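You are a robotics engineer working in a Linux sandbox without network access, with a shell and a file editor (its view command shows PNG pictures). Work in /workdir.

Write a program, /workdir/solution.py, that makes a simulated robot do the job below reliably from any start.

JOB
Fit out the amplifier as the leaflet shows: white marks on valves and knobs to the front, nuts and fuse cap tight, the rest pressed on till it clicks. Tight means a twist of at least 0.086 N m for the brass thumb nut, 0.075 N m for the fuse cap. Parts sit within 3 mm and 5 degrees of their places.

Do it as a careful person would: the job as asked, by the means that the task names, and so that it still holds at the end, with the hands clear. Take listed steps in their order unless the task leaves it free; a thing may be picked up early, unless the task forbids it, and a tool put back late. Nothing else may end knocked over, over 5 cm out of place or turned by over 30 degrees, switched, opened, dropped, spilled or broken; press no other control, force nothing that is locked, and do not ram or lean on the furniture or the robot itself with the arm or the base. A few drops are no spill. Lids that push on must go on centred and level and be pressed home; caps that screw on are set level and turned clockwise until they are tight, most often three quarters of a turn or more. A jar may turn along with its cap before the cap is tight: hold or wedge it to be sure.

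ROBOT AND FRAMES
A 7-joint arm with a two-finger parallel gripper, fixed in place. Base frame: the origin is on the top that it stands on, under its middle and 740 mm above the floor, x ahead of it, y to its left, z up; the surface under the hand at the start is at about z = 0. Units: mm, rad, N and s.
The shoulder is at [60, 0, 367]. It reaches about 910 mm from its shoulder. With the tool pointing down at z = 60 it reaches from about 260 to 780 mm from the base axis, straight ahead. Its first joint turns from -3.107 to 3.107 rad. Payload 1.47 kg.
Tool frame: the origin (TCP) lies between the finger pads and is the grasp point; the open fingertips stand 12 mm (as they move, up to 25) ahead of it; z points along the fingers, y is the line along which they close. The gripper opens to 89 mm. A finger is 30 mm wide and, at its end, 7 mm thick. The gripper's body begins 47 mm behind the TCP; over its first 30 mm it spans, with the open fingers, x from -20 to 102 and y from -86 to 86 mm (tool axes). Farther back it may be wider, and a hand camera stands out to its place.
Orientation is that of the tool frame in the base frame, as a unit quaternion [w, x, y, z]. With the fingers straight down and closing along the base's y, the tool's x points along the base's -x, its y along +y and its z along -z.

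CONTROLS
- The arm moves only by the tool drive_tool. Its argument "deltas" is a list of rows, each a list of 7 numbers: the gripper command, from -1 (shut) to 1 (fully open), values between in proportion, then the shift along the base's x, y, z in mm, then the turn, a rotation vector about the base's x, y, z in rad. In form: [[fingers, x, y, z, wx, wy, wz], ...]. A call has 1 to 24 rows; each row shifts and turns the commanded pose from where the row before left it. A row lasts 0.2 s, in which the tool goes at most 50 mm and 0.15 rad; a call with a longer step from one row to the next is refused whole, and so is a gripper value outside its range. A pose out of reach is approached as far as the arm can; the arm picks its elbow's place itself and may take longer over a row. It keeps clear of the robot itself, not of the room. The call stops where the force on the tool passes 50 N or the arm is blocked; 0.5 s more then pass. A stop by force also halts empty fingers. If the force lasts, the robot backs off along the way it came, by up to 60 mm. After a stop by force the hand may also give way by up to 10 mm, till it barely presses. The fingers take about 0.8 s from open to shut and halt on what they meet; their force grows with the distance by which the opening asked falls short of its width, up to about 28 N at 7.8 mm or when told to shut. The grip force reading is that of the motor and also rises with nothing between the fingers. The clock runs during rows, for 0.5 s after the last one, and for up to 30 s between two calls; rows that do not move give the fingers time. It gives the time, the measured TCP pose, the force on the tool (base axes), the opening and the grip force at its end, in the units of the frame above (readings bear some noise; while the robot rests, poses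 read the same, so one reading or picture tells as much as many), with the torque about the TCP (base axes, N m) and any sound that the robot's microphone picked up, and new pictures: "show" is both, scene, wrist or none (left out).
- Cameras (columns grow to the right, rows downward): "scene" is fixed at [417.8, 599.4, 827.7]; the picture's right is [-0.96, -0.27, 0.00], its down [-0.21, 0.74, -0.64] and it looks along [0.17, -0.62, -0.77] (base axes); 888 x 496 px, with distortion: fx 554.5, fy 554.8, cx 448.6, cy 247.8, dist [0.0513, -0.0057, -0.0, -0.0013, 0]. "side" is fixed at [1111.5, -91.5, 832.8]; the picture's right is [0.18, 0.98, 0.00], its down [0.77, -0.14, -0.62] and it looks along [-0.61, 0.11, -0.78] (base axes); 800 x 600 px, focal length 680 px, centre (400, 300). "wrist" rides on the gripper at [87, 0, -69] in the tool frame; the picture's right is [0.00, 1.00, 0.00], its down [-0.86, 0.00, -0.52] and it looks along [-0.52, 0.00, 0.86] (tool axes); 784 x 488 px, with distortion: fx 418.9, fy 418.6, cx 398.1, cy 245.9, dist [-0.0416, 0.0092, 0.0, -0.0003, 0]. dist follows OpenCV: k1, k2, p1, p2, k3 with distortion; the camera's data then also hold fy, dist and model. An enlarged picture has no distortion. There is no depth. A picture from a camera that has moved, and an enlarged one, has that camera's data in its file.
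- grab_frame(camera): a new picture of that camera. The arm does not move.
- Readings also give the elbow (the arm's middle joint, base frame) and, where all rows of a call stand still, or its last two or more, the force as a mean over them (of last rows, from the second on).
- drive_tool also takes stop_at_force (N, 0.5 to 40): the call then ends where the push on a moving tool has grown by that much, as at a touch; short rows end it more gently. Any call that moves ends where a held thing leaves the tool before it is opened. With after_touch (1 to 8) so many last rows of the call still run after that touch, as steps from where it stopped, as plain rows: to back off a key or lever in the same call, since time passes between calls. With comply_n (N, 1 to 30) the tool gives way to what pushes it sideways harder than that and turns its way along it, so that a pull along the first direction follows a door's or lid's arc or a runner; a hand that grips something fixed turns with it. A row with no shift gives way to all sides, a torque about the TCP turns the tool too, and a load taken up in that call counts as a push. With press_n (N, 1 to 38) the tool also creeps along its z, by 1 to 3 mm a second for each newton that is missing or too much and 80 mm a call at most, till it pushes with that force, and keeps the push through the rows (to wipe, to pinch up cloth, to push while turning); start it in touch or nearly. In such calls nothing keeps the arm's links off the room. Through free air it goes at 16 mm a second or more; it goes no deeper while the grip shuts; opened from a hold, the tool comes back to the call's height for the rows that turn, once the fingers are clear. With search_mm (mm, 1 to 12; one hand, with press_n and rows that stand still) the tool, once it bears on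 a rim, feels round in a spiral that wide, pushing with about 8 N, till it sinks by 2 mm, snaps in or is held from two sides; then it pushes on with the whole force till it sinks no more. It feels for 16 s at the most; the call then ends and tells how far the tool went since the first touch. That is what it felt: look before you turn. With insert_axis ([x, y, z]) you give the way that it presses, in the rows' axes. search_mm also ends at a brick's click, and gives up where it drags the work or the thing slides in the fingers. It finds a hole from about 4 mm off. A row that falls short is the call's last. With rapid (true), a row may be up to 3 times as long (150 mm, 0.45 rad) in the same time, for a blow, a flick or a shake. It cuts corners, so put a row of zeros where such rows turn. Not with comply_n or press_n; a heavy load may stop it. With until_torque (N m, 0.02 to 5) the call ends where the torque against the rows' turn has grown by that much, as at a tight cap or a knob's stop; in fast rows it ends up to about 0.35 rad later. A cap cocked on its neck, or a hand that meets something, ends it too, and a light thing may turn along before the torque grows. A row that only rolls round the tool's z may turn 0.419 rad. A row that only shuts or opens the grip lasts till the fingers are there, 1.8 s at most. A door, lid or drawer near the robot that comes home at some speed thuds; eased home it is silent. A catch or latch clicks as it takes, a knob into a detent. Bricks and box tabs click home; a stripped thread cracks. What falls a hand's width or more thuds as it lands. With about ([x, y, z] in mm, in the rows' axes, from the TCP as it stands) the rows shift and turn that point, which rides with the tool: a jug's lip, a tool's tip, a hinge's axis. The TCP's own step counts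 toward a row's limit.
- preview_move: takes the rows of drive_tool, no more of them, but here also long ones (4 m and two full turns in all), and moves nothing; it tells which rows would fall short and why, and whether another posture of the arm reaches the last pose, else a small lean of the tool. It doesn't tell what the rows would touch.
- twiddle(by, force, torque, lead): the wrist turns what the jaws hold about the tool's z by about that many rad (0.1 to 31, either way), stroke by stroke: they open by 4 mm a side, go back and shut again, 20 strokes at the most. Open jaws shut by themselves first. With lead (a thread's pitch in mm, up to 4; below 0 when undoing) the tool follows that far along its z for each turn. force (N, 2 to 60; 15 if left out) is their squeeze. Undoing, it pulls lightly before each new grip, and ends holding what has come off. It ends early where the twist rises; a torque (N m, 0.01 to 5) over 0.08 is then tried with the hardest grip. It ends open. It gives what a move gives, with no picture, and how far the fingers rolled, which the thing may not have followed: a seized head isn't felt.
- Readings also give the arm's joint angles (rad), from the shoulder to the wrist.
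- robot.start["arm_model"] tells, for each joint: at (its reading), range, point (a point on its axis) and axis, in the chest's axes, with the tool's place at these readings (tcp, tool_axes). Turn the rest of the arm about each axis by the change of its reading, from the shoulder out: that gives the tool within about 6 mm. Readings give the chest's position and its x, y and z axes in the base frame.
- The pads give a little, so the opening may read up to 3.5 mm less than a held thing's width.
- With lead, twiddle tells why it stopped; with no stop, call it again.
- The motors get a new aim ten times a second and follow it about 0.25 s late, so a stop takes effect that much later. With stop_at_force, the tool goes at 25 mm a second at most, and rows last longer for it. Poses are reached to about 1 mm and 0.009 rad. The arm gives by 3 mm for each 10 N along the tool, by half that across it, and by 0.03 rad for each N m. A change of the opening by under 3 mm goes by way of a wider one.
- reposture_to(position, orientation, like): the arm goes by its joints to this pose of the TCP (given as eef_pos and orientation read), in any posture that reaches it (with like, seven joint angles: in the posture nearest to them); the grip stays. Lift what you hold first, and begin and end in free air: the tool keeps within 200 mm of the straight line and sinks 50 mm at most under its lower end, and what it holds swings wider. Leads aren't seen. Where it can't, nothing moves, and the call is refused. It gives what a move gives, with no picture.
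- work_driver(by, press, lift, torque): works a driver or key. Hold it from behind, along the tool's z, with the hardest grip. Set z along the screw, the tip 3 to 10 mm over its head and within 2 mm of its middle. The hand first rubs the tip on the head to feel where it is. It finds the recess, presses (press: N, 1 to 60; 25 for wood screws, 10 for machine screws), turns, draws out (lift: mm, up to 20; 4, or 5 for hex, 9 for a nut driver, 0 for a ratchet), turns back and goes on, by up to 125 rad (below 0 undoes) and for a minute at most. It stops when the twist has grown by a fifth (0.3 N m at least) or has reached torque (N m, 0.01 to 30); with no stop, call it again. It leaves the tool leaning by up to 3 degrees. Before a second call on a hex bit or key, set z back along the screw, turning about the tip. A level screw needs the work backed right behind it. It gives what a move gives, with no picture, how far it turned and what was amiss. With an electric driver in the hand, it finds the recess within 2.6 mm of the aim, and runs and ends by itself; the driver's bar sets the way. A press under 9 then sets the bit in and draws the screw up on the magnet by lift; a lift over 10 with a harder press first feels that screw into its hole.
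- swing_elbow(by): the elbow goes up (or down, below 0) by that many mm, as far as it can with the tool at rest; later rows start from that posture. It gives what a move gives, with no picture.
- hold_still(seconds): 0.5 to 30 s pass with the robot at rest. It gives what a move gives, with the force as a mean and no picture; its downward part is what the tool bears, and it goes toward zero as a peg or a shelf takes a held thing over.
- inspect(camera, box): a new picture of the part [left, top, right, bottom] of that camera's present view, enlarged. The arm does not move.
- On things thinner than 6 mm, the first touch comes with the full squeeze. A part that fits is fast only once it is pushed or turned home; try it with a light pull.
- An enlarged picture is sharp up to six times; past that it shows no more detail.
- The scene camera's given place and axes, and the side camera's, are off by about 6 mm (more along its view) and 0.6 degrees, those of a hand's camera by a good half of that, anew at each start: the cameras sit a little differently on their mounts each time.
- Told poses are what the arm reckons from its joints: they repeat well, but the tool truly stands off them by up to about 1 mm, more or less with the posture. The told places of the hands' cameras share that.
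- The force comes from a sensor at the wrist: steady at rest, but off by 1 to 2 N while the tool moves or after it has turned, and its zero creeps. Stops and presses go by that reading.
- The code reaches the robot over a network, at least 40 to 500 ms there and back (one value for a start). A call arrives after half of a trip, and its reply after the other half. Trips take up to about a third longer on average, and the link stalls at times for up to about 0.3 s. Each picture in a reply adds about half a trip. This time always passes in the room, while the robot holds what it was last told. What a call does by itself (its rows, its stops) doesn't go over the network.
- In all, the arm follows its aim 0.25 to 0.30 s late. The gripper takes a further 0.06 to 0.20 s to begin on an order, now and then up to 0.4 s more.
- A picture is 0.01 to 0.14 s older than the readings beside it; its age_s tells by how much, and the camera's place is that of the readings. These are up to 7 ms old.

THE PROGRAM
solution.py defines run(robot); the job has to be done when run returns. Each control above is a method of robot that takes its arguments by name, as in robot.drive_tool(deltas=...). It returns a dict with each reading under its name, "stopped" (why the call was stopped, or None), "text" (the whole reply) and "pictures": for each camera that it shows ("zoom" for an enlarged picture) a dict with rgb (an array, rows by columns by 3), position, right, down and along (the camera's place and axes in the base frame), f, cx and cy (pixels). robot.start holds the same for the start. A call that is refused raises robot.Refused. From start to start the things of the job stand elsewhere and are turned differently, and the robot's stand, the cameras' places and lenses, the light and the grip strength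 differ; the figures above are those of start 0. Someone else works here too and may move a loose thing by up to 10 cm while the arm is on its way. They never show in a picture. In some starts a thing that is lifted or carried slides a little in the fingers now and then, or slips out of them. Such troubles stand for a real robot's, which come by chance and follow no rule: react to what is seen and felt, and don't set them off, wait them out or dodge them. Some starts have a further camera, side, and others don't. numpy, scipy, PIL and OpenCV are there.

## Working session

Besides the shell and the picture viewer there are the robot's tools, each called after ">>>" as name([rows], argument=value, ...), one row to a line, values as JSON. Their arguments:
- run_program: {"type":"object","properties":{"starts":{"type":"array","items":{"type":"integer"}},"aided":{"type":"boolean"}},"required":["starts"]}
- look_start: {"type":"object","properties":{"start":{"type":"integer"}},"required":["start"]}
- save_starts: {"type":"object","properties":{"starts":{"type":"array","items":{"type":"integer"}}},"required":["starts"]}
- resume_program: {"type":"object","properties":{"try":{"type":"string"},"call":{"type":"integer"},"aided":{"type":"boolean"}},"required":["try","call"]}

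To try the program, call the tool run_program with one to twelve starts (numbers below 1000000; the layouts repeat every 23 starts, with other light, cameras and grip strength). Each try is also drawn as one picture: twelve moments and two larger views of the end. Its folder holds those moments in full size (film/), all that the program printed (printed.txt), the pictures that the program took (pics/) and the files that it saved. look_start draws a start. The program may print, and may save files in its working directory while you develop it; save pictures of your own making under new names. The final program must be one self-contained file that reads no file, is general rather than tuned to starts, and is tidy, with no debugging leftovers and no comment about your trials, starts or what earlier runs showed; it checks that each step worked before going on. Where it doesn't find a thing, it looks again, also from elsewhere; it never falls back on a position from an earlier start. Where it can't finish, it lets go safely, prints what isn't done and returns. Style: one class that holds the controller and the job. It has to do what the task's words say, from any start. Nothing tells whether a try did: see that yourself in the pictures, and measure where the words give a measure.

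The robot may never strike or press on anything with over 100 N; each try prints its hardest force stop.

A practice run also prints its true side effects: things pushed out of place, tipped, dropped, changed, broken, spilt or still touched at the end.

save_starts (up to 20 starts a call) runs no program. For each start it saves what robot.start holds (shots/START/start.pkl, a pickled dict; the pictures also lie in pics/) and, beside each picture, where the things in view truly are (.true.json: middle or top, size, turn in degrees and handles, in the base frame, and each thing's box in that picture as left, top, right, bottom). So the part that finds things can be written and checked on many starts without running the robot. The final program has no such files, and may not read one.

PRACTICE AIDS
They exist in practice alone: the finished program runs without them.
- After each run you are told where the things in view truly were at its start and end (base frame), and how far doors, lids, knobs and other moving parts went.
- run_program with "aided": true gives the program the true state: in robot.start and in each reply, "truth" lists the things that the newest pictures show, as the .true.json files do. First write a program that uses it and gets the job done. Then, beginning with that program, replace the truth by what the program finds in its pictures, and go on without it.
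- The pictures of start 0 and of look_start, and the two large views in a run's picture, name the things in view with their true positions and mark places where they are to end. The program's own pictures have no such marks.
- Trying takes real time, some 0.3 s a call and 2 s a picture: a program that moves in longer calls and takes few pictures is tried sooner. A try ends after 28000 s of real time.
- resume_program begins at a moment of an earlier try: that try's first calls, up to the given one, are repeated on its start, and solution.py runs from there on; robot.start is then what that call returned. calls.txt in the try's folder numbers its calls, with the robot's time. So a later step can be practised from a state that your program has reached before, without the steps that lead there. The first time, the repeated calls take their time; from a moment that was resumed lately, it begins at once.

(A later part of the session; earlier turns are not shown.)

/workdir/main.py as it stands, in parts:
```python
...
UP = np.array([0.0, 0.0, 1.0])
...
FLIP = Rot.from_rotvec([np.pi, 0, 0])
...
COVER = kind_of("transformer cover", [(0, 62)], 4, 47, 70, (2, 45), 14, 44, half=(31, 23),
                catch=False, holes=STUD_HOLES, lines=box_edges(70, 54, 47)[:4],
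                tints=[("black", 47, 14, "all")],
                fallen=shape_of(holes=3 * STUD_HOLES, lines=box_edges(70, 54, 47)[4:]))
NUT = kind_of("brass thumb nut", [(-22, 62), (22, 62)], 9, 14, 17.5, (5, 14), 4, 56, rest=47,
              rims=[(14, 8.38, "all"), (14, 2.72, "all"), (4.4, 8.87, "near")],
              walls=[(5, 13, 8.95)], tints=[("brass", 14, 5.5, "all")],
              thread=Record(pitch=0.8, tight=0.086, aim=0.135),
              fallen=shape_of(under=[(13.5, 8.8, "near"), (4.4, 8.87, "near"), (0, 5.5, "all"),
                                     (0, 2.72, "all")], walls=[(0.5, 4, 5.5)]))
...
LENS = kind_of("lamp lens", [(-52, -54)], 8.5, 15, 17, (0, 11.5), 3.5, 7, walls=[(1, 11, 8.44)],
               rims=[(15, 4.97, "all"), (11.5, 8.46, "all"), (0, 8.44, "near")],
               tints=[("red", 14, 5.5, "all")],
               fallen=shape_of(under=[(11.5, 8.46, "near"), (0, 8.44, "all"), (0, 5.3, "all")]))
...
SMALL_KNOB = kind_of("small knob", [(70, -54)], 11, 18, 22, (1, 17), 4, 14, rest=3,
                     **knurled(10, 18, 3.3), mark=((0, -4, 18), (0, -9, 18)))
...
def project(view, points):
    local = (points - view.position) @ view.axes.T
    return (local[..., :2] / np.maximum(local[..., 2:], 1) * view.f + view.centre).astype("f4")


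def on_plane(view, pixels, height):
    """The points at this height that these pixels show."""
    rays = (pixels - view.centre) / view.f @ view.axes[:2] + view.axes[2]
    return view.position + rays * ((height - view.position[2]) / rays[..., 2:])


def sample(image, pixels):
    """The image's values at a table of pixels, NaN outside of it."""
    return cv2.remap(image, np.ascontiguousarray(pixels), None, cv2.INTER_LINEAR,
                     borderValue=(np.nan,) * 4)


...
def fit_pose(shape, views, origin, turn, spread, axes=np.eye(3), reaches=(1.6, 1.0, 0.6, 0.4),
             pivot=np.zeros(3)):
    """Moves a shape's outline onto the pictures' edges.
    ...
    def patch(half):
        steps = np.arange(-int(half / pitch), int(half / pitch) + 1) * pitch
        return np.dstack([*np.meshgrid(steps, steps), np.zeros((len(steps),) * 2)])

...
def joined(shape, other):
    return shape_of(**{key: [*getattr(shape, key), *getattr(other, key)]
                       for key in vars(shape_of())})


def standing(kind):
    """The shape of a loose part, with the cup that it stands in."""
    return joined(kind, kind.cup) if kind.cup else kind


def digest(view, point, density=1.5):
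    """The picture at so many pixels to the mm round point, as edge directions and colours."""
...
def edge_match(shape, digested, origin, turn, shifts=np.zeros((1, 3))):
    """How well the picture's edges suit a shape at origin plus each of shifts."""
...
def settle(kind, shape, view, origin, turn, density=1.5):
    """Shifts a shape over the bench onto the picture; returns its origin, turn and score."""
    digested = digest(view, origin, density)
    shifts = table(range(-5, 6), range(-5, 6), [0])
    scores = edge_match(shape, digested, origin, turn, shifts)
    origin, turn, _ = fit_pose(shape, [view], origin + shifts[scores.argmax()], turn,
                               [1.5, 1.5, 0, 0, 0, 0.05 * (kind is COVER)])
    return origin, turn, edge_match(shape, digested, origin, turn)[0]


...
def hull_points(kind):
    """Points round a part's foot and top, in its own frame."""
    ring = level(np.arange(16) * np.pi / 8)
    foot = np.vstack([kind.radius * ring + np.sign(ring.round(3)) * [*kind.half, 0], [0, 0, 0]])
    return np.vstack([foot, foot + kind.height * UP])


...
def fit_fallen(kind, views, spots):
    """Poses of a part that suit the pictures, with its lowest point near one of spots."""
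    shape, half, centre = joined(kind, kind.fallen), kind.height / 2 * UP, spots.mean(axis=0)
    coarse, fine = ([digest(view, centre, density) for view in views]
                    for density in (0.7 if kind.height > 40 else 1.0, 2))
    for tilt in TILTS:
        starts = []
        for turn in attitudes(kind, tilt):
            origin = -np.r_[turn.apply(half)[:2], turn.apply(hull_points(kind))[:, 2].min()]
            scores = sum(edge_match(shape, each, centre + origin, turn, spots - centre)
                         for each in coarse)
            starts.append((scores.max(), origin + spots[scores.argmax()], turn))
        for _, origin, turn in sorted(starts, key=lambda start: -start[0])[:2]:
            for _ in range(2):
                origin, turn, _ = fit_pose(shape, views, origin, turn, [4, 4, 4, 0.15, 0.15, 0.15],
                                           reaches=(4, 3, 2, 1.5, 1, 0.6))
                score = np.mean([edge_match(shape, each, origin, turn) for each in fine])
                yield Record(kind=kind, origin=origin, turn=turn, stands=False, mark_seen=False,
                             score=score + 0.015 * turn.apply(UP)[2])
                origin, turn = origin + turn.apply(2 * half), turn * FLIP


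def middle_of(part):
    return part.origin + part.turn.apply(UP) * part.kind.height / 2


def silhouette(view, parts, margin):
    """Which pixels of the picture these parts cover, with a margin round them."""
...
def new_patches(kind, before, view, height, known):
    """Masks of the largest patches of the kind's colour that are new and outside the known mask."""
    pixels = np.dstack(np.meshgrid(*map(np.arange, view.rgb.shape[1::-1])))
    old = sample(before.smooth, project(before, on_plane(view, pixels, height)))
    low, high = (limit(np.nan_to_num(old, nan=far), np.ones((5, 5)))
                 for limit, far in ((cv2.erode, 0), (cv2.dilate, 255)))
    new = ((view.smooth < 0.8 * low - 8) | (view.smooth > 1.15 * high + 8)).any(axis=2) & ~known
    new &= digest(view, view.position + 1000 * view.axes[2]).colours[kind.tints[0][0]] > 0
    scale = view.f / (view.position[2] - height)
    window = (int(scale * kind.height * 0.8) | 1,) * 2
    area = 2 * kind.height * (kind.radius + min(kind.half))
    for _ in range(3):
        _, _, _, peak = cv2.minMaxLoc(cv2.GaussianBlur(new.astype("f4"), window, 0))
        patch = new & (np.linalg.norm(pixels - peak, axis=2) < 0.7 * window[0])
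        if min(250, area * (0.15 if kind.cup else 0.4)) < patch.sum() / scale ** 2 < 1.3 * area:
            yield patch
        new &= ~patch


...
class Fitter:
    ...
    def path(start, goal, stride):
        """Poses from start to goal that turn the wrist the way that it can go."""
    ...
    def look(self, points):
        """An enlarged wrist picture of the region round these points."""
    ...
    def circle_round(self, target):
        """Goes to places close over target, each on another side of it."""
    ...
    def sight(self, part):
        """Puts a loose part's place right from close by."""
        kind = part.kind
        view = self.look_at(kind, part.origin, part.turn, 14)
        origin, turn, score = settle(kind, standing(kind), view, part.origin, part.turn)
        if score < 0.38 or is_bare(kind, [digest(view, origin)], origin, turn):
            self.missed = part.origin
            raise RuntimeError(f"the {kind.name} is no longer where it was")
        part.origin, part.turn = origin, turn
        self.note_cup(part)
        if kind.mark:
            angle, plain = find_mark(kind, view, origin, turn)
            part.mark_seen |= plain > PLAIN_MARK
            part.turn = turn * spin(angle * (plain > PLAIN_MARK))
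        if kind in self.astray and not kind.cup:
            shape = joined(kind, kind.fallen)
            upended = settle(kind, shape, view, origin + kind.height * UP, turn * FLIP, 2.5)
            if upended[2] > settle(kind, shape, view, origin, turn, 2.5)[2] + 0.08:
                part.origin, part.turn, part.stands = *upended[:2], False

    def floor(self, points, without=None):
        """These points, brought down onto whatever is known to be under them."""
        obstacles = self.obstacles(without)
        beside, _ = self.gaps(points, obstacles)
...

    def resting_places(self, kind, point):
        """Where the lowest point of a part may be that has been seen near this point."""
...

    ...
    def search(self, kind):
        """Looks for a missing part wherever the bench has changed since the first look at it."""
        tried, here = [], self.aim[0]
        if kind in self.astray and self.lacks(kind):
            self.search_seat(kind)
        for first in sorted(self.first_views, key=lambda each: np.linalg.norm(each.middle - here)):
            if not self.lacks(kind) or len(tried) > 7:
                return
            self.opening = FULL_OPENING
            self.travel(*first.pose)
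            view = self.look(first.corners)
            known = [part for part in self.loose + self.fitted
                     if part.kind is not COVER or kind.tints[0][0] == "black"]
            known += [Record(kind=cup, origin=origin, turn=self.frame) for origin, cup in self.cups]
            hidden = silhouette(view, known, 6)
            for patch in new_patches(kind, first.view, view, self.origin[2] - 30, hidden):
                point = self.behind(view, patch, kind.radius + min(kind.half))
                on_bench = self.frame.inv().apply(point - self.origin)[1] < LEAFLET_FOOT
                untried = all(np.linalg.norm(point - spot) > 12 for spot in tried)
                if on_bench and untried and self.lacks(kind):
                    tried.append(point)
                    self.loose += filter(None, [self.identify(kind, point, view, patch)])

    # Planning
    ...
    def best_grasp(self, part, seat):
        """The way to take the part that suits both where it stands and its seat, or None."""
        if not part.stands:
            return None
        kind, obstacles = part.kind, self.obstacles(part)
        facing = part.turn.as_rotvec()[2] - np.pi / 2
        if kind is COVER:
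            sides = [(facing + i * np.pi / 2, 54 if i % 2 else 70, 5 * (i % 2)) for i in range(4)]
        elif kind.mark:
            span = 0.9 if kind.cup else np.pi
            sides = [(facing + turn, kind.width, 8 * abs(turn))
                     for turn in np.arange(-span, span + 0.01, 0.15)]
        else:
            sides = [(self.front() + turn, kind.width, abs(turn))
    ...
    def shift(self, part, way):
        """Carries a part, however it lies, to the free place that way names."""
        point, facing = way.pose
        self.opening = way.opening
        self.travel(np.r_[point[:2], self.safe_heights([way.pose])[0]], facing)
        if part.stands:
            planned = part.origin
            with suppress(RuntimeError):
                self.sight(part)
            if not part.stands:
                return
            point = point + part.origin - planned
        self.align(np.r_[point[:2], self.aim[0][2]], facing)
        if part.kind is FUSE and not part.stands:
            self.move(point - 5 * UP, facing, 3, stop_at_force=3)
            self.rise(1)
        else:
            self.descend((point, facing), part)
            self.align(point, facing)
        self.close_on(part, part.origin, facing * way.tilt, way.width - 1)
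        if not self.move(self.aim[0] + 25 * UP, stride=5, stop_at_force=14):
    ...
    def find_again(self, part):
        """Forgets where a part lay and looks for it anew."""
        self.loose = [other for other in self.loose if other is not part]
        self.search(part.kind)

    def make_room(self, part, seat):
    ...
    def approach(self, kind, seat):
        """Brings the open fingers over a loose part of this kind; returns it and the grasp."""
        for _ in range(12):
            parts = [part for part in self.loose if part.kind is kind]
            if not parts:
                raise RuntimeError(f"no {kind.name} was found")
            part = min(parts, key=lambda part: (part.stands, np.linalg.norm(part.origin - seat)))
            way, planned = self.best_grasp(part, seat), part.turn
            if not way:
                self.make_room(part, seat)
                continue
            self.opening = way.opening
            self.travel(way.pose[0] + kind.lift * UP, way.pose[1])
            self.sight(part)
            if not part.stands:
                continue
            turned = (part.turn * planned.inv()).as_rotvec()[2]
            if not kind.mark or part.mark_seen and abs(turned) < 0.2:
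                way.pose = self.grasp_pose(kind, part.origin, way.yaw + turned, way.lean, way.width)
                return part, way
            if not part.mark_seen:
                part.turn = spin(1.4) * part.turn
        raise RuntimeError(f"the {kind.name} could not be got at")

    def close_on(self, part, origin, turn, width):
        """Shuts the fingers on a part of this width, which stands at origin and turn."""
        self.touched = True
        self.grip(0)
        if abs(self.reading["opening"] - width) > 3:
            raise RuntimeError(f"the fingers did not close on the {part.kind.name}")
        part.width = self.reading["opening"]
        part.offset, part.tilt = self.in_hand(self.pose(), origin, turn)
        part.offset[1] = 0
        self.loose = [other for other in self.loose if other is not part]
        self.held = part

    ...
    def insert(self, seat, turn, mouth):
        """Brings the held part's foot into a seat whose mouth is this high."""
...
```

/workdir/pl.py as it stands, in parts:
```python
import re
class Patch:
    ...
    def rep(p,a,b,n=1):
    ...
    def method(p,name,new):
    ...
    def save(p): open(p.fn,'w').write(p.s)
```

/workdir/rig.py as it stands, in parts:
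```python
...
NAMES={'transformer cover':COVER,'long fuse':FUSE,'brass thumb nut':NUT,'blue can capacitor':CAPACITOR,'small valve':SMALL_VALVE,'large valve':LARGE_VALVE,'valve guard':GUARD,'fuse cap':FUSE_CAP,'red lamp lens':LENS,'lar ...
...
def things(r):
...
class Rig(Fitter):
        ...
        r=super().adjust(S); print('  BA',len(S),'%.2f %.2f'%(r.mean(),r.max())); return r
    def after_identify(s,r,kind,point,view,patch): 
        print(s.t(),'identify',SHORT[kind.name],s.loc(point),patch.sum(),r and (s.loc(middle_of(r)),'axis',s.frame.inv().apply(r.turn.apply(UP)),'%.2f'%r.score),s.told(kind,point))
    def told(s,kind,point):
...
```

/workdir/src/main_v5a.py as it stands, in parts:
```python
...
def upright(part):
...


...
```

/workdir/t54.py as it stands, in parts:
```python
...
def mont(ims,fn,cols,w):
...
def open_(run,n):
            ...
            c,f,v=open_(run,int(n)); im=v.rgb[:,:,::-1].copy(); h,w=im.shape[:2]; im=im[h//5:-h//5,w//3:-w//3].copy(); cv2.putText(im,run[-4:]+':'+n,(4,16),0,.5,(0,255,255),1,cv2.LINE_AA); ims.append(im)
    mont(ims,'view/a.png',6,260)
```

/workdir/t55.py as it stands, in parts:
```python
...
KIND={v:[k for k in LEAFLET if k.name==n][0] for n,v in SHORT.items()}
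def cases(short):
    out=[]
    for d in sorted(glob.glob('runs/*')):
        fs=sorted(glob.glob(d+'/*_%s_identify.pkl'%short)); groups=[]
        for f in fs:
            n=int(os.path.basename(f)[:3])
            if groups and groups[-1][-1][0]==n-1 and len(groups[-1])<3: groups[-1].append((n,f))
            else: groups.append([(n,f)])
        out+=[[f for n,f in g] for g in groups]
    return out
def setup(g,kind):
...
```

```bash
cd /workdir; cat > t56.py <<'E'
from t55 import *
out={}
for short in sys.argv[1].split(','):
    kind=KIND[short]; cs=cases(short)
    if len(cs)>14: cs=[cs[i] for i in np.linspace(0,len(cs)-1,14).astype(int)]
    for g in cs:
        f,views,point,t=setup(g,kind)
        parts=sorted(fit_fallen(kind,views,f.resting_places(kind,point)),key=lambda p:-p.score)
        d=t and np.linalg.norm(t['centre']-point); shape=joined(kind,kind.fallen)
        print(g[0][5:-13],f.frame.inv().apply(point-f.origin).round(0),'true',t and (round(d),t.get('tilt')),end=' | ')
        shown=[]
        for p in parts:
            if any(np.linalg.norm(p.turn.apply(UP)-q.turn.apply(UP))<.2 and np.linalg.norm(middle_of(p)-middle_of(q))<2 for q in shown): continue
            share=fit_pose(shape,views,p.origin,p.turn,[.3,.3,.3,.02,.02,.02],reaches=(0.6,))[2]
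            shown.append(p); print('%.2f/%.2f t%.0f e%.1f'%(p.score,share,np.degrees(np.arccos(p.turn.apply(UP)[2])),np.linalg.norm(middle_of(p)-t['centre']) if t else -1),end='; ')
            if len(shown)>3: break
        print(flush=True)
E
python3 t56.py nut,le,fc,cap > o0.txt & python3 t56.py lk,lv > o1.txt; wait; cat o0.txt o1.txt
```

```text
030_start111/034_nut [-340.   31.  -35.] true (7, 0) | 0.83/0.82 t0 e0.9; 0.74/0.58 t16 e2.6; 0.62/0.55 t173 e5.1; 0.55/0.48 t43 e5.8; 
033_start1001/038_nut [-285.   38.  -40.] true (6, 0) | 0.78/0.92 t0 e0.8; 0.56/0.64 t180 e5.1; 0.55/0.59 t157 e5.1; 0.45/0.58 t148 e2.8; 
033_start1004/037_nut [-237.   68.  -39.] true (4, 90) | 0.43/0.63 t14 e3.1; 0.43/0.66 t27 e3.2; 0.41/0.60 t21 e0.9; 0.40/0.89 t88 e1.1; 
033_start1004/064_nut [336. -50. -39.] true (2, 90) | 0.42/0.63 t31 e2.5; 0.42/0.89 t90 e1.2; 0.40/0.66 t12 e3.8; 0.38/0.64 t28 e3.0; 
033_start1004/090_nut [336. -50. -38.] true (2, 90) | 0.43/0.67 t29 e2.6; 0.42/0.59 t25 e1.5; 0.42/0.83 t90 e0.9; 0.40/0.68 t13 e3.6; 
033_start1004/099_nut [335. -50. -39.] true (2, 90) | 0.41/0.80 t93 e1.2; 0.41/0.68 t12 e3.7; 0.40/0.66 t29 e3.3; 0.39/0.68 t60 e0.9; 
033_start1004/125_nut [335. -50. -39.] true (2, 90) | 0.40/0.67 t13 e3.6; 0.40/0.64 t28 e3.1; 0.40/0.64 t23 e2.6; 0.40/0.78 t95 e1.1; 
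033_start1004/145_nut [335. -50. -39.] true (1, 90) | 0.41/0.63 t20 e2.0; 0.39/0.66 t49 e2.3; 0.39/0.80 t96 e1.2; 0.39/0.64 t14 e1.4; 
033_start1008/179_le [-217.  -71.  -40.] true (3, 90) | 0.62/0.82 t90 e1.1; 0.60/0.53 t16 e1.2; 0.60/0.54 t5 e1.0; 0.56/0.56 t177 e1.3; 
033_start1008/185_le [338. -46. -40.] true (4, 90) | 0.60/0.59 t3 e2.8; 0.58/0.58 t20 e2.3; 0.58/0.61 t18 e2.4; 0.58/0.73 t85 e0.2; 
033_start1006/251_fc [-210.  -89.  -47.] true (10, 90) | 0.60/0.69 t87 e2.0; 0.58/0.73 t92 e2.2; 0.35/0.59 t116 e2.2; 0.34/0.61 t70 e3.0; 
033_start1006/257_fc [336. -45. -48.] true (11, 90) | 0.65/0.83 t91 e1.2; 0.62/0.77 t90 e1.2; 0.43/0.58 t75 e2.2; 0.42/0.58 t103 e3.5; 
033_start1006/263_fc [333. -50. -49.] true (12, 90) | 0.47/0.67 t77 e2.3; 0.47/0.79 t92 e1.3; 0.47/0.70 t90 e1.7; 0.43/0.64 t108 e3.2; 
027_start1/048_cap [-87. 140. -45.] true (15, 89) | 0.57/0.63 t73 e3.2; 0.57/0.63 t68 e6.0; 0.56/0.73 t87 e1.1; 0.55/0.70 t88 e3.6; 
027_start1/051_cap [ 348. -111.  -40.] true (8, 90) | 0.64/0.78 t89 e0.6; 0.51/0.72 t90 e0.6; 0.44/0.54 t97 e1.9; 0.43/0.55 t71 e4.1; 
029_start7/044_cap [-41. 155. -52.] true (13, 70) | 0.76/0.81 t69 e0.8; 0.69/0.69 t74 e3.2; 0.66/0.71 t69 e2.9; 0.65/0.71 t106 e2.7; 
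029_start7/050_cap [ -42.  195. -128.] true (98, 70) | 0.47/0.30 t118 e59.4; 0.47/0.29 t149 e53.7; 0.46/0.31 t118 e67.5; 0.42/0.26 t32 e53.6; 
029_start7/055_cap [-39. 157. -51.] true (13, 70) | 0.76/0.84 t70 e1.4; 0.72/0.70 t74 e2.2; 0.67/0.70 t103 e1.5; 0.64/0.75 t109 e1.2; 
030_start100/047_cap [267.  46. -44.] true (21, 0) | 0.73/0.87 t0 e0.7; 0.64/0.72 t179 e0.8; 0.63/0.71 t180 e3.2; 0.53/0.43 t24 e8.5; 
033_start1007/049_cap [157. 173. -40.] true (25, 90) | 0.67/0.72 t83 e3.4; 0.59/0.63 t83 e22.3; 0.57/0.78 t91 e10.1; 0.55/0.45 t28 e27.9; 
033_start1007/060_cap [170. 167. -29.] true (26, 90) | 0.67/0.45 t51 e28.8; 0.63/0.50 t50 e25.2; 0.63/0.68 t99 e30.9; 0.62/0.57 t84 e21.6; 
033_start1007/071_cap [170. 167. -29.] true (26, 90) | 0.69/0.60 t80 e21.3; 0.65/0.51 t57 e24.3; 0.64/0.52 t65 e20.6; 0.62/0.52 t50 e27.1; 
029_start23/154_lk [ 172. -127.  -41.] true (9, 180) | 0.71/0.83 t180 e1.0; 0.67/0.75 t1 e0.5; 0.55/0.53 t166 e0.6; 0.52/0.56 t169 e3.4; 
029_start23/170_lk [-113.  -24.    7.] true (249, 90) | 0.34/0.44 t88 e230.7; 0.27/0.42 t37 e273.7; 0.27/0.38 t2 e270.2; 0.27/0.45 t28 e271.1; 
029_start23/183_lk [-167.  292. -138.] true (289, 90) | 0.01/0.00 t0 e378.9; 0.01/0.00 t25 e383.3; 0.01/0.00 t25 e383.3; 0.01/0.00 t30 e383.9; 
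029_start5/145_lk [ 38. -77.  12.] true (12, 0) | 0.72/0.79 t1 e1.3; 0.61/0.77 t180 e1.5; 0.57/0.57 t177 e2.4; 0.54/0.53 t13 e1.7; 
029_start7/186_lk [-348.   92.  -39.] true (16, 90) | 0.54/0.77 t90 e0.6; 0.53/0.72 t90 e0.9; 0.38/0.45 t25 e3.1; 0.37/0.45 t16 e6.6; 
029_start7/200_lk [-56.  -2.  12.] true (294, 90) | 0.43/0.47 t1 e313.3; 0.43/0.48 t5 e314.4; 0.39/0.46 t30 e319.6; 0.38/0.44 t26 e314.1; 
029_start7/221_lk [-57.  -3.  13.] true (294, 90) | 0.41/0.43 t2 e313.3; 0.34/0.44 t33 e319.2; 0.33/0.43 t28 e313.2; 0.32/0.48 t177 e313.4; 
029_start7/245_lk [-57.  -3.  14.] true (294, 90) | 0.42/0.47 t6 e314.5; 0.34/0.47 t174 e315.1; 0.33/0.45 t31 e319.1; 0.33/0.43 t5 e315.3; 
029_start7/269_lk [-57.  -4.  12.] true (294, 90) | 0.36/0.43 t28 e316.6; 0.35/0.41 t5 e320.1; 0.35/0.42 t9 e314.7; 0.34/0.45 t32 e319.0; 
029_start7/293_lk [-70.  35.  15.] true (273, 90) | 0.25/0.41 t71 e261.1; 0.25/0.42 t69 e263.8; 0.24/0.43 t80 e268.7; 0.23/0.37 t78 e258.7; 
029_start7/313_lk [-70. -40.  13.] true (295, 90) | 0.26/0.46 t80 e284.4; 0.25/0.37 t65 e309.3; 0.25/0.37 t7 e309.4; 0.25/0.45 t98 e284.7; 
029_start7/325_lk [ 55. -19.  15.] true (405, 90) | 0.32/0.35 t28 e386.5; 0.28/0.42 t44 e390.0; 0.26/0.36 t44 e386.5; 0.25/0.39 t149 e386.5; 
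029_start7/344_lk [-104.   30.   12.] true (241, 90) | 0.33/0.42 t2 e250.4; 0.29/0.40 t101 e244.2; 0.29/0.43 t88 e242.8; 0.29/0.38 t68 e243.6; 
033_start1007/236_lk [333. -48. -36.] true (7, 90) | 0.50/0.78 t90 e0.8; 0.49/0.69 t91 e1.4; 0.40/0.44 t24 e2.2; 0.39/0.43 t19 e1.2; 
028_start23/091_lv [-164.   39.  -60.] true (40, 107) | 0.55/0.75 t106 e0.9; 0.35/0.47 t96 e5.1; 0.18/0.39 t82 e18.3; 0.17/0.38 t80 e21.3; 
028_start23/095_lv [-287.   98.  -69.] true (39, 92) | 0.55/0.69 t92 e0.2; 0.19/0.38 t69 e7.8; 0.17/0.37 t120 e11.7; 0.17/0.25 t179 e68.1; 
029_start7/114_lv [-209.   76.  -67.] true (34, 92) | 0.55/0.64 t91 e0.8; 0.30/0.42 t103 e6.6; 0.18/0.35 t107 e25.6; 0.15/0.38 t68 e20.3; 
029_start7/118_lv [-282.   97.  -62.] true (33, 92) | 0.55/0.60 t92 e0.9; 0.43/0.50 t87 e2.5; 0.20/0.41 t48 e20.6; 0.19/0.29 t153 e36.9; 
033_start1008/114_lv [-163.   40.  -50.] true (22, 95) | 0.47/0.64 t95 e0.8; 0.27/0.37 t92 e25.3; 0.24/0.32 t122 e39.8; 0.21/0.32 t117 e37.4; 
033_start1008/120_lv [-209.   96.  -54.] true (24, 89) | 0.53/0.69 t90 e0.9; 0.27/0.44 t69 e7.8; 0.24/0.40 t69 e5.2; 0.17/0.39 t120 e12.9; 
```

```bash
cd /workdir; sed -i 's/if len(shown)>3: break/if len(shown)>2: break/; s/        d=t and np.linalg.norm/        for p in parts[:40]: p.share=fit_pose(joined(kind,kind.fallen),views,p.origin,p.turn,[.3,.3,.3,.02,.02,.02],reaches=(0.6,))[2]\n        top=parts[0]; parts=sorted(parts[:40],key=lambda p:-p.score-p.share)\n        d=t and np.linalg.norm/' t56.py; sed -i "s/        print(flush=True)/        print('' if top is parts[0] else 'WAS %.2f t%.0f e%.1f'%(top.score,np.degrees(np.arccos(top.turn.apply(UP)[2])),np.linalg.norm(middle_of(top)-t['centre']) if t else -1),flush=True)/" t56.py; python3 t56.py fu,sv > o0.txt & python3 t56.py gu,cov > o1.txt; wait; cat o0.txt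 o1.txt | sed 's/_start/:/; s/\. */ /g; s/\[ */[/' | sed 's/0 \([0-9][0-9]\)/.\1/g'
```

```text
Still running in the background as job /tmp/bash_jobs.1000/ed5bdf069618 (pid 11404).
```

```bash
cd /workdir; cat o0.txt o1.txt | sed 's/_start/:/'; ps aux | grep t56 | head
```

```text
028:23/159_fu [-110.  -23.   -7.] true (45, 0) | 0.35/0.59 t178 e53.5; 0.34/0.59 t2 e53.4; 0.29/0.53 t89 e47.0; 
028:23/191_fu [ 60. -19.  -8.] true (172, 0) | 0.33/0.52 t179 e186.1; 0.35/0.51 t1 e186.1; 0.30/0.47 t5 e185.2; WAS 0.35 t1 e186.1
028:23/225_fu [-273.    4.  -47.] true (190, 0) | 0.32/0.37 t40 e172.1; 0.30/0.36 t145 e170.5; 0.22/0.44 t144 e162.6; 
028:23/262_fu [ 1. 53. 37.] true (156, 0) | 0.23/0.58 t95 e143.0; 0.22/0.59 t82 e143.1; 0.28/0.45 t144 e177.2; WAS 0.28 t144 e177.2
028:23/302_fu [-110.  -24.   -7.] true (43, 0) | 0.32/0.50 t96 e43.0; 0.32/0.49 t4 e55.6; 0.32/0.46 t6 e56.3; WAS 0.32 t6 e56.3
028:23/334_fu [110. -26.  -8.] true (219, 0) | 0.25/0.56 t152 e208.0; 0.25/0.53 t28 e208.0; 0.23/0.53 t51 e229.4; WAS 0.26 t3 e221.8
028:23/370_fu [ 68. -25.  -7.] true (178, 0) | 0.34/0.54 t4 e200.4; 0.30/0.57 t175 e200.2; 0.31/0.46 t134 e189.7; 
030:100/156_fu [109. -25.  -3.] true (214, 0) | 0.30/0.59 t26 e209.5; 0.29/0.56 t154 e209.3; 0.25/0.50 t177 e216.5; 
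030:100/194_fu [-395.   12. -179.] true (356, 0) | 0.44/0.73 t149 e305.5; 0.43/0.70 t149 e306.4; 0.44/0.68 t29 e305.5; 
030:100/231_fu [-57. -12.  -3.] true (60, 0) | 0.29/0.38 t138 e47.1; 0.21/0.46 t123 e81.4; 0.20/0.44 t55 e81.4; 
030:100/272_fu [-100.  -48.   13.] true (6, 0) | 0.16/0.58 t178 e20.3; 0.18/0.55 t1 e20.3; 0.22/0.44 t48 e16.8; WAS 0.25 t82 e27.1
030:100/313_fu [-47.  78.  -3.] true (137, 0) | 0.22/0.41 t23 e121.6; 0.18/0.41 t158 e121.6; 0.17/0.38 t96 e125.6; WAS 0.24 t30 e142.7
033:1007/144_fu [-3. 29. -2.] true (171, 0) | 0.22/0.51 t33 e170.4; 0.22/0.51 t159 e168.6; 0.21/0.50 t148 e169.7; WAS 0.23 t21 e168.0
033:1007/190_fu [-131.  -83.  -52.] true (19, 0) | 0.44/0.88 t1 e0.6; 0.43/0.86 t180 e0.8; 0.26/0.40 t73 e34.0; WAS 0.44 t1 e0.6
028:2/066_sv [-152.   32.  -44.] true (18, 94) | 0.52/0.60 t91 e0.4; 0.24/0.38 t78 e7.7; 0.21/0.37 t77 e6.6; WAS 0.52 t91 e0.6
028:2/073_sv [-151.   31.  -45.] true (19, 94) | 0.53/0.64 t92 e0.8; 0.28/0.41 t78 e6.0; 0.22/0.39 t79 e7.3; WAS 0.53 t94 e0.2
028:2/087_sv [-152.   31.  -44.] true (18, 94) | 0.52/0.67 t93 e1.2; 0.27/0.40 t76 e6.2; 0.24/0.39 t97 e6.7; 
028:2/101_sv [-152.   31.  -44.] true (19, 94) | 0.52/0.63 t92 e1.2; 0.26/0.42 t77 e6.5; 0.22/0.37 t97 e7.0; 
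029:26/073_sv [-63.  32. -10.] true (34, 75) | 0.16/0.38 t80 e37.6; 0.17/0.37 t24 e52.1; 0.19/0.33 t123 e45.2; WAS 0.22 t150 e46.2
029:26/091_sv [-64.  32. -10.] true (34, 75) | 0.18/0.37 t84 e38.6; 0.18/0.34 t24 e51.5; 0.22/0.30 t150 e45.8; WAS 0.22 t150 e45.8
029:26/140_sv [-84.  30.  -7.] true (27, 95) | 0.41/0.36 t149 e50.7; 0.40/0.37 t31 e50.3; 0.36/0.38 t25 e47.5; 
029:26/176_sv [-84.  30.  -7.] true (27, 95) | 0.42/0.40 t148 e48.4; 0.37/0.38 t150 e51.1; 0.36/0.38 t24 e47.5; 
029:26/209_sv [-85.  31.  -4.] true (25, 95) | 0.40/0.37 t152 e51.1; 0.36/0.40 t148 e48.7; 0.36/0.40 t179 e51.3; 
029:26/227_sv [-84.  30.  -7.] true (27, 95) | 0.43/0.40 t148 e48.7; 0.37/0.38 t150 e51.1; 0.35/0.40 t179 e50.4; 
029:26/260_sv [-84.  30.  -7.] true (27, 95) | 0.41/0.39 t31 e50.4; 0.40/0.37 t148 e50.8; 0.33/0.39 t134 e44.7; 
029:7/082_sv [-69. -27.  -6.] true (28, 92) | 0.54/0.77 t91 e1.1; 0.32/0.49 t84 e4.3; 0.24/0.38 t153 e66.6; WAS 0.55 t92 e1.2
033:1006/160_sv [322. -93. -53.] true (25, 92) | 0.58/0.79 t92 e0.7; 0.40/0.53 t101 e5.9; 0.31/0.49 t84 e5.6; 
033:1006/175_sv [334. -86. -55.] true (27, 92) | 0.57/0.76 t90 e0.6; 0.27/0.47 t80 e6.3; 0.29/0.44 t107 e26.6; 
029:23/114_gu [ -50.   41. -292.] true (314, 41) | 0.01/0.02 t85 e99.8; 0.01/0.02 t91 e99.4; 0.01/0.01 t91 e100.2; WAS 0.01 t0 e171.8
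029:4/097_gu [-53.  26.  12.] true (53, 0) | 0.21/0.39 t180 e17.3; 0.27/0.33 t26 e17.1; 0.23/0.35 t155 e17.0; WAS 0.27 t26 e17.1
029:4/105_gu [ -2. -18.  11.] true (94, 0) | 0.22/0.34 t179 e64.2; 0.23/0.33 t1 e63.8; 0.21/0.34 t150 e104.9; WAS 0.23 t1 e63.8
029:4/110_gu [-58.  -3.  12.] true (43, 0) | 0.56/0.63 t0 e0.9; 0.51/0.54 t180 e0.9; 0.46/0.43 t179 e2.9; 
029:4/127_gu [-50.  27.  12.] true (56, 0) | 0.18/0.38 t150 e25.8; 0.26/0.30 t149 e72.8; 0.17/0.37 t180 e21.1; WAS 0.26 t149 e72.8
029:4/135_gu [-64. -18.  12.] true (42, 0) | 0.43/0.44 t1 e6.9; 0.37/0.43 t179 e7.9; 0.36/0.42 t179 e5.8; 
029:4/141_gu [-386.   17. -167.] true (361, 0) | 0.38/0.25 t27 e299.9; 0.31/0.31 t154 e302.7; 0.35/0.26 t26 e302.0; 
029:4/150_gu [38. 50. 11.] true (140, 0) | 0.21/0.28 t155 e138.1; 0.18/0.30 t25 e138.3; 0.16/0.27 t150 e167.0; 
029:4/163_gu [-112.  -16.   13.] true (39, 0) | 0.55/0.63 t0 e0.4; 0.49/0.52 t180 e0.4; 0.47/0.54 t180 e9.0; 
029:4/171_gu [-65. -17.  13.] true (41, 0) | 0.45/0.39 t1 e6.1; 0.42/0.40 t178 e7.3; 0.30/0.32 t23 e17.5; 
029:4/179_gu [-14.  44.  53.] true (88, 0) | 0.17/0.29 t150 e91.0; 0.16/0.29 t31 e91.0; 0.11/0.34 t133 e120.2; 
029:4/186_gu [-101.  -21.   12.] true (37, 0) | 0.49/0.46 t179 e7.6; 0.43/0.43 t1 e8.0; 0.34/0.38 t32 e20.3; 
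029:4/225_gu [  38. -142.  -40.] true (56, 90) | 0.20/0.32 t131 e23.1; 0.23/0.29 t93 e44.0; 0.21/0.31 t98 e16.2; WAS 0.23 t93 e44.0
030:110/103_gu [160. -88. -39.] true (21, 90) | 0.64/0.72 t90 e1.0; 0.52/0.52 t83 e3.0; 0.52/0.49 t89 e3.4; 
028:26/029_cov [120.  60.   1.] true (373, 168) | 0.29/0.36 t80 e396.5; 0.33/0.28 t66 e366.1; 0.28/0.30 t171 e401.0; WAS 0.33 t66 e366.1
agent    11437  0.0  0.0   4320  2648 ?        S    15:18   0:00 grep t56
```

```bash
cd /workdir; kill -- -$(cat /tmp/bash_jobs.1000/ed5bdf069618/pid); grep -n "" runs/033_start1006/log.txt | grep -v "out of reach" | sed -n 12,30p | cut -c1-200; cat > t57.py <<'E'
from t54 import *
ims=[]
for n in range(33,42):
    c,f,v=open_('033_start1006',n); P=np.array([558,-185,21.]); u=project(v,P).astype(int); im=np.pad(v.rgb[:,:,::-1],((60,60),(60,60),(0,0)))
    print(n,u,v.rgb.shape,v.f/np.linalg.norm(v.position-P))
    if 0<=u[0]<v.rgb.shape[1] and 0<=u[1]<v.rgb.shape[0]: ims.append(im[u[1]:u[1]+120,u[0]:u[0]+120].copy()); cv2.putText(ims[-1],str(n),(2,12),0,.4,(0,255,255))
mont(ims,'view/a.png',6,260)
E
python3 t57.py
```

```text
15:   pressed [0.2  0.36 0.22] [-0.1, -0.6, 0.4]
16:[75 t107]   seat (0.52 -1) ([457.0, -59.0, 86.0], 135.0)
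17:[75 t107] == brass thumb nut [-22.  62.  47.]
18:   grasp [-285.05   87.58  -50.  ] turn 0.0 yaw 25 lean 0 cost 14
19:   hold [ 0.08 -0.11 29.34] tilt [-109.69   -0.26    0.1 ] op 17.2 slid 0.3 true-est [ 1.36 -0.1  -1.84] yaw 0.1
20:   DROP brass thumb nut at [-115.68   70.97   41.47]
21:Trouble: the brass thumb nut slipped out of the fingers.
22:   TROUBLE [89 t123] at [-115.52   70.69  111.8 ]
23:   !! [93 t130] brass thumb nut [-160.22   78.23  -39.6 ] 90
24:   seat match 0.04 -3
25:   seat match 0.17 -3
26:   seat match 0.05 -3
27:   seat match 0.18 -3
28:   seat match 0.03 -3
29:   seat match 0.17 -3
31:[209 t282] survey 14 min 0.58 missing ['brass thumb nut'] 
32:[209 t282] == brass thumb nut [-22.  62.  47.]
34:   grasp [-339.82   87.52  -50.  ] turn 0.0 yaw 45 lean 0 cost 14
35:   hold [-0.51  0.04 27.58] tilt [-90.06  -0.4   -0.35] op 18.0 slid 0.8 true-est [ 1.14 -0.13 -1.58] yaw 0.2
33 [436 327] (488, 784, 3) 1.0552581449014213
34 [345 334] (488, 784, 3) 1.0453318318878335
35 [519 344] (488, 784, 3) 1.0063787078361144
36 [463 122] (488, 784, 3) 0.9654657188396799
37 [677 201] (488, 784, 3) 0.8106202368300688
38 [583 138] (488, 784, 3) 0.9319839116075698
39 [895 194] (488, 784, 3) 0.721487107517441
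40 [813  78] (488, 784, 3) 0.8721156760677178
41 [889 383] (488, 784, 3) 0.6734267830756588
```

View /workdir/view/a.png

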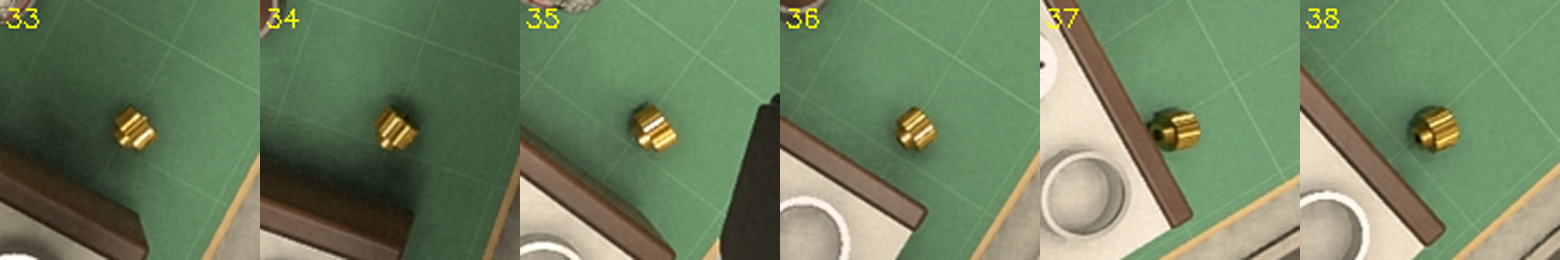

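```bash
cd /workdir; cat > t58.py <<'E'
from t54 import *
import main
def masks(kind,before,view,height):
    pixels = np.dstack(np.meshgrid(*map(np.arange, view.rgb.shape[1::-1])))
    old = sample(before.smooth, project(before, on_plane(view, pixels, height)))
    low, high = (limit(np.nan_to_num(old, nan=far), np.ones((5, 5))) for limit, far in ((cv2.erode, 0), (cv2.dilate, 255)))
    new = ((view.smooth < 0.8 * low - 8) | (view.smooth > 1.15 * high + 8)).any(axis=2)
    col = digest(view, view.position + 1000 * view.axes[2]).colours[kind.tints[0][0]] > 0
    return new,col
for run,ns,P,kind in (('033_start1006',range(33,39),[558,-185,21.],NUT),('033_start1004',range(33,37),None,NUT),('033_start1008',(178,184),None,LENS)):
  F=[open_(run,n) for n in range(10,19)]
  for n in ns:
    c,f,v=open_(run,n); b=min(F,key=lambda x:np.linalg.norm(x[2].position-v.position))[2]
    Q=P
    if Q is None:
        T=[t for t in things(c) if NAMES.get(t['name']) is kind and t.get('tilt',0)>45]
        if not T: continue
        Q=T[0]['centre']
    u=project(v,np.array(Q)).astype(int); new,col=masks(kind,b,v,f.origin[2]-30); s=np.s_[u[1]-14:u[1]+15,u[0]-14:u[0]+15]
    sc=v.f/(v.position[2]-f.origin[2]+30)
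    print(run,n,'scale %.2f'%sc,'new',new[s].sum(),'col',col[s].sum(),'both',(new&col)[s].sum(),[(p.sum(),(np.argwhere(p).mean(0)[::-1]-u).round()) for p in new_patches(kind,b,v,f.origin[2]-30,new&False)])
E
python3 t58.py
```

```text
033_start1006 33 scale 1.11 new 524 col 113 both 113 []
033_start1006 34 scale 1.11 new 326 col 113 both 113 []
033_start1006 35 scale 1.11 new 544 col 84 both 77 []
033_start1006 36 scale 1.01 new 464 col 63 both 63 []
033_start1006 37 scale 1.01 new 593 col 230 both 114 []
033_start1006 38 scale 1.05 new 588 col 106 both 105 []
033_start1004 33 scale 1.12 new 307 col 105 both 103 []
033_start1004 34 scale 1.12 new 513 col 132 both 132 []
033_start1004 35 scale 1.12 new 633 col 80 both 80 []
033_start1004 36 scale 1.02 new 684 col 147 both 147 [(np.int64(105), array([ 1., -3.]))]
033_start1008 178 scale 1.13 new 408 col 286 both 286 [(np.int64(256), array([-2.,  0.]))]
033_start1008 184 scale 1.26 new 647 col 304 both 304 [(np.int64(203), array([439.,  -7.])), (np.int64(177), array([-3., -1.]))]
```

```bash
cd /workdir; cp main.py src/main_v8.py; cat > p4.py <<'E'
from pl import *
p=Patch()
p.rep('''                origin, turn, _ = fit_pose(shape, views, origin, turn, [4, 4, 4, 0.15, 0.15, 0.15],
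                                           reaches=(4, 3, 2, 1.5, 1, 0.6))
                score = np.mean([edge_match(shape, each, origin, turn) for each in fine])
                yield Record(kind=kind, origin=origin, turn=turn, stands=False, mark_seen=False,
                             score=score + 0.015 * turn.apply(UP)[2])
''','''                origin, turn, share = fit_pose(shape, views, origin, turn, [4] * 3 + [0.15] * 3,
                                               reaches=(4, 3, 2, 1.5, 1, 0.6))
                score = np.mean([edge_match(shape, each, origin, turn) for each in fine])
                yield Record(kind=kind, origin=origin, turn=turn, stands=False, mark_seen=False,
                             score=score + 0.5 * (share - 0.6) + 0.015 * turn.apply(UP)[2])
''')
p.rep('''    area = 2 * kind.height * (kind.radius + min(kind.half))
''','''    area = 2 * kind.height * (kind.radius + min(kind.half))
    least = min(250, area * (0.15 if kind.cup or kind is NUT else 0.4))
''')
p.rep("if min(250, area * (0.15 if kind.cup else 0.4)) < patch.sum()","if least < patch.sum()")
p.rep('''        if kind in self.astray and not kind.cup:
            shape = joined(kind, kind.fallen)
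            upended = settle(kind, shape, view, origin + kind.height * UP, turn * FLIP, 2.5)
            if upended[2] > settle(kind, shape, view, origin, turn, 2.5)[2] + 0.08:
                part.origin, part.turn, part.stands = *upended[:2], False
''','')
p.method('identify','''
    def identify(self, kind, point):
        """The ways in which a part of this kind may lie near this point, the likeliest first."""
        box = point + (24 + 0.55 * kind.height) * np.vstack([np.eye(3), -np.eye(3)])
        views = [self.look(box) for _ in islice(self.circle_round(point), 3)]
        if not views:
            return []
        parts = [part for part in fit_fallen(kind, views, self.resting_places(kind, point))
                 if part.score > 0.43]
        for part in parts:
            hull = part.origin + part.turn.apply(hull_points(kind))
            part.origin[2] += max(0, self.floor(hull)[:, 2].min() - hull[:, 2].min())
        return sorted(parts, key=lambda part: -part.score)

    def examine(self, part):
        """Looks from several sides whether a part that has gone astray truly stands upright."""
        self.forget(part)
        try:
            for seen in self.identify(part.kind, middle_of(part))[:1]:
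                if seen.turn.apply(UP)[2] < 0.95:
                    part.origin, part.turn, part.stands = seen.origin, seen.turn, False
        finally:
            self.loose.append(part)

    def forget(self, part):
        self.loose = [other for other in self.loose if other is not part]
''')
p.rep('''                    self.loose += filter(None, [self.identify(kind, point, view, patch)])
''','''                    self.loose += [part for part in self.identify(kind, point)
                                   if silhouette(view, [part], 3)[patch].mean() > 0.55][:1]
''')
p.rep('''        self.loose = [other for other in self.loose if other is not part]
        self.search(part.kind)
''','''        self.forget(part)
        self.search(part.kind)
''')
p.rep('''        self.loose = [other for other in self.loose if other is not part]
        self.held = part
''','''        self.forget(part)
        self.held = part
''')
p.rep('''            if not part.stands:
                return
            point = point + part.origin - planned
''','''            point = point + part.origin - planned
''')
p.rep('''            way, planned = self.best_grasp(part, seat), part.turn
''','''            if part.stands and kind in self.astray and not (kind.cup or part.mark_seen):
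                self.examine(part)
            way, planned = self.best_grasp(part, seat), part.turn
''')
p.rep('''            self.sight(part)
            if not part.stands:
                continue
''','''            self.sight(part)
''')
p.rep('''        if abs(self.reading["opening"] - width) > 3:
''','''        if abs(self.reading["opening"] - width) > 3:
            self.astray.append(part.kind)
''')
p.save()
E
python3 p4.py; grep -n "density" main.py; grep -n "astray" main.py; sed -i 's/def after_identify(s,r,kind,point,view,patch): /def after_identify(s,r,kind,point):\n        r=r[0] if r else None/; s/s.loc(point),patch.sum(),/s.loc(point),/' rig.py; sed -n '/def after_identify/,+3p' rig.py; timeout 200 python3 - <<'E'
from t55 import *
for g in cases('cov')[:40:13]:
    f,views,point,t=setup(g,COVER); t0=time.time()
    if t is None or np.linalg.norm(t['centre']-point)>60: continue
    parts=sorted(fit_fallen(COVER,views,f.resting_places(COVER,point)),key=lambda p:-p.score)
    print(g[0],time.time()-t0,t.get('tilt'),[(round(p.score,2),round(np.degrees(np.arccos(p.turn.apply(UP)[2]))),round(np.linalg.norm(middle_of(p)-t['centre']),1)) for p in parts[:4]],flush=True)
E
```

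```text
404:def digest(view, point, density=1.5):
406:    scale = min(1.0, density * np.linalg.norm(point - view.position) / view.f)
458:def settle(kind, shape, view, origin, turn, density=1.5):
460:    digested = digest(view, origin, density)
536:    coarse, fine = ([digest(view, centre, density) for view in views]
537:                    for density in (0.7 if kind.height > 40 else 1.0, 2))
681:        self.astray = []
708:            self.astray.append(self.held.kind)
710:            raise RuntimeError(f"the {self.astray[-1].name} slipped out of the fingers")
1110:        """Looks from several sides whether a part that has gone astray truly stands upright."""
1136:        if kind in self.astray and self.lacks(kind):
1435:            if part.stands and kind in self.astray and not (kind.cup or part.mark_seen):
1457:            self.astray.append(part.kind)
1797:            self.astray.append(kind)
    def after_identify(s,r,kind,point):
        r=r[0] if r else None
        print(s.t(),'identify',SHORT[kind.name],s.loc(point),r and (s.loc(middle_of(r)),'axis',s.frame.inv().apply(r.turn.apply(UP)),'%.2f'%r.score),s.told(kind,point))
    def told(s,kind,point):
runs/033_start1008/028_cov_identify.pkl 68.92738389968872 10 [(np.float64(0.68), 9, np.float64(0.8)), (np.float64(0.63), 170, np.float64(0.8)), (np.float64(0.63), 170, np.float64(0.8)), (np.float64(0.61), 9, np.float64(0.7))]
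```

```bash
cd /workdir; python3 - <<'E'
from pl import *
p=Patch()
p.rep("def settle(kind, shape, view, origin, turn, density=1.5):","def settle(kind, view, origin, turn):")
p.rep('''    """Shifts a shape over the bench onto the picture; returns its origin, turn and score."""
    digested = digest(view, origin, density)
''','''    """Shifts a loose part over the bench onto the picture; returns its origin, turn and score."""
    shape, digested = standing(kind), digest(view, origin)
''')
p.rep("settle(kind, standing(kind), view, part.origin, part.turn)","settle(kind, view, part.origin, part.turn)")
p.save()
E
grep -n "settle" main.py; cat > solution.py <<'E'
import sys; sys.path.insert(0,'/workdir')
from rig import *
import traceback
class Short(Tester):
    def carry_out(s,kind,seat):
        if kind in (COVER,NUT,LENS,SMALL_KNOB): super().carry_out(kind,seat)
    def examine(s,part):
        super().examine(part); print('   examined',part.stands)
def run(robot):
    out=sys.stdout; sys.stdout=open('log.txt','w',buffering=1)
    t0=time.time(); f=Short(robot); rng=np.random.default_rng(7+int(abs(robot.start['pictures']['scene']['position'][0])*1000)%100000)
    f.plan={k:round(rng.uniform(.1,1.0),2) for k in ('nut','le','sk')}; print(f.plan)
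    try: f.run()
    except Exception: print(traceback.format_exc()[-1200:])
    print('real %.0f wall %.0f fitted %d'%(time.time()-t0,f.robot.wall,len(f.fitted))); sys.stdout=out; print(open('log.txt').read().splitlines()[-1])
E
python3 -c "import solution"
```

```text
458:def settle(kind, view, origin, turn):
1066:        origin, turn, score = settle(kind, view, part.origin, part.turn)
```

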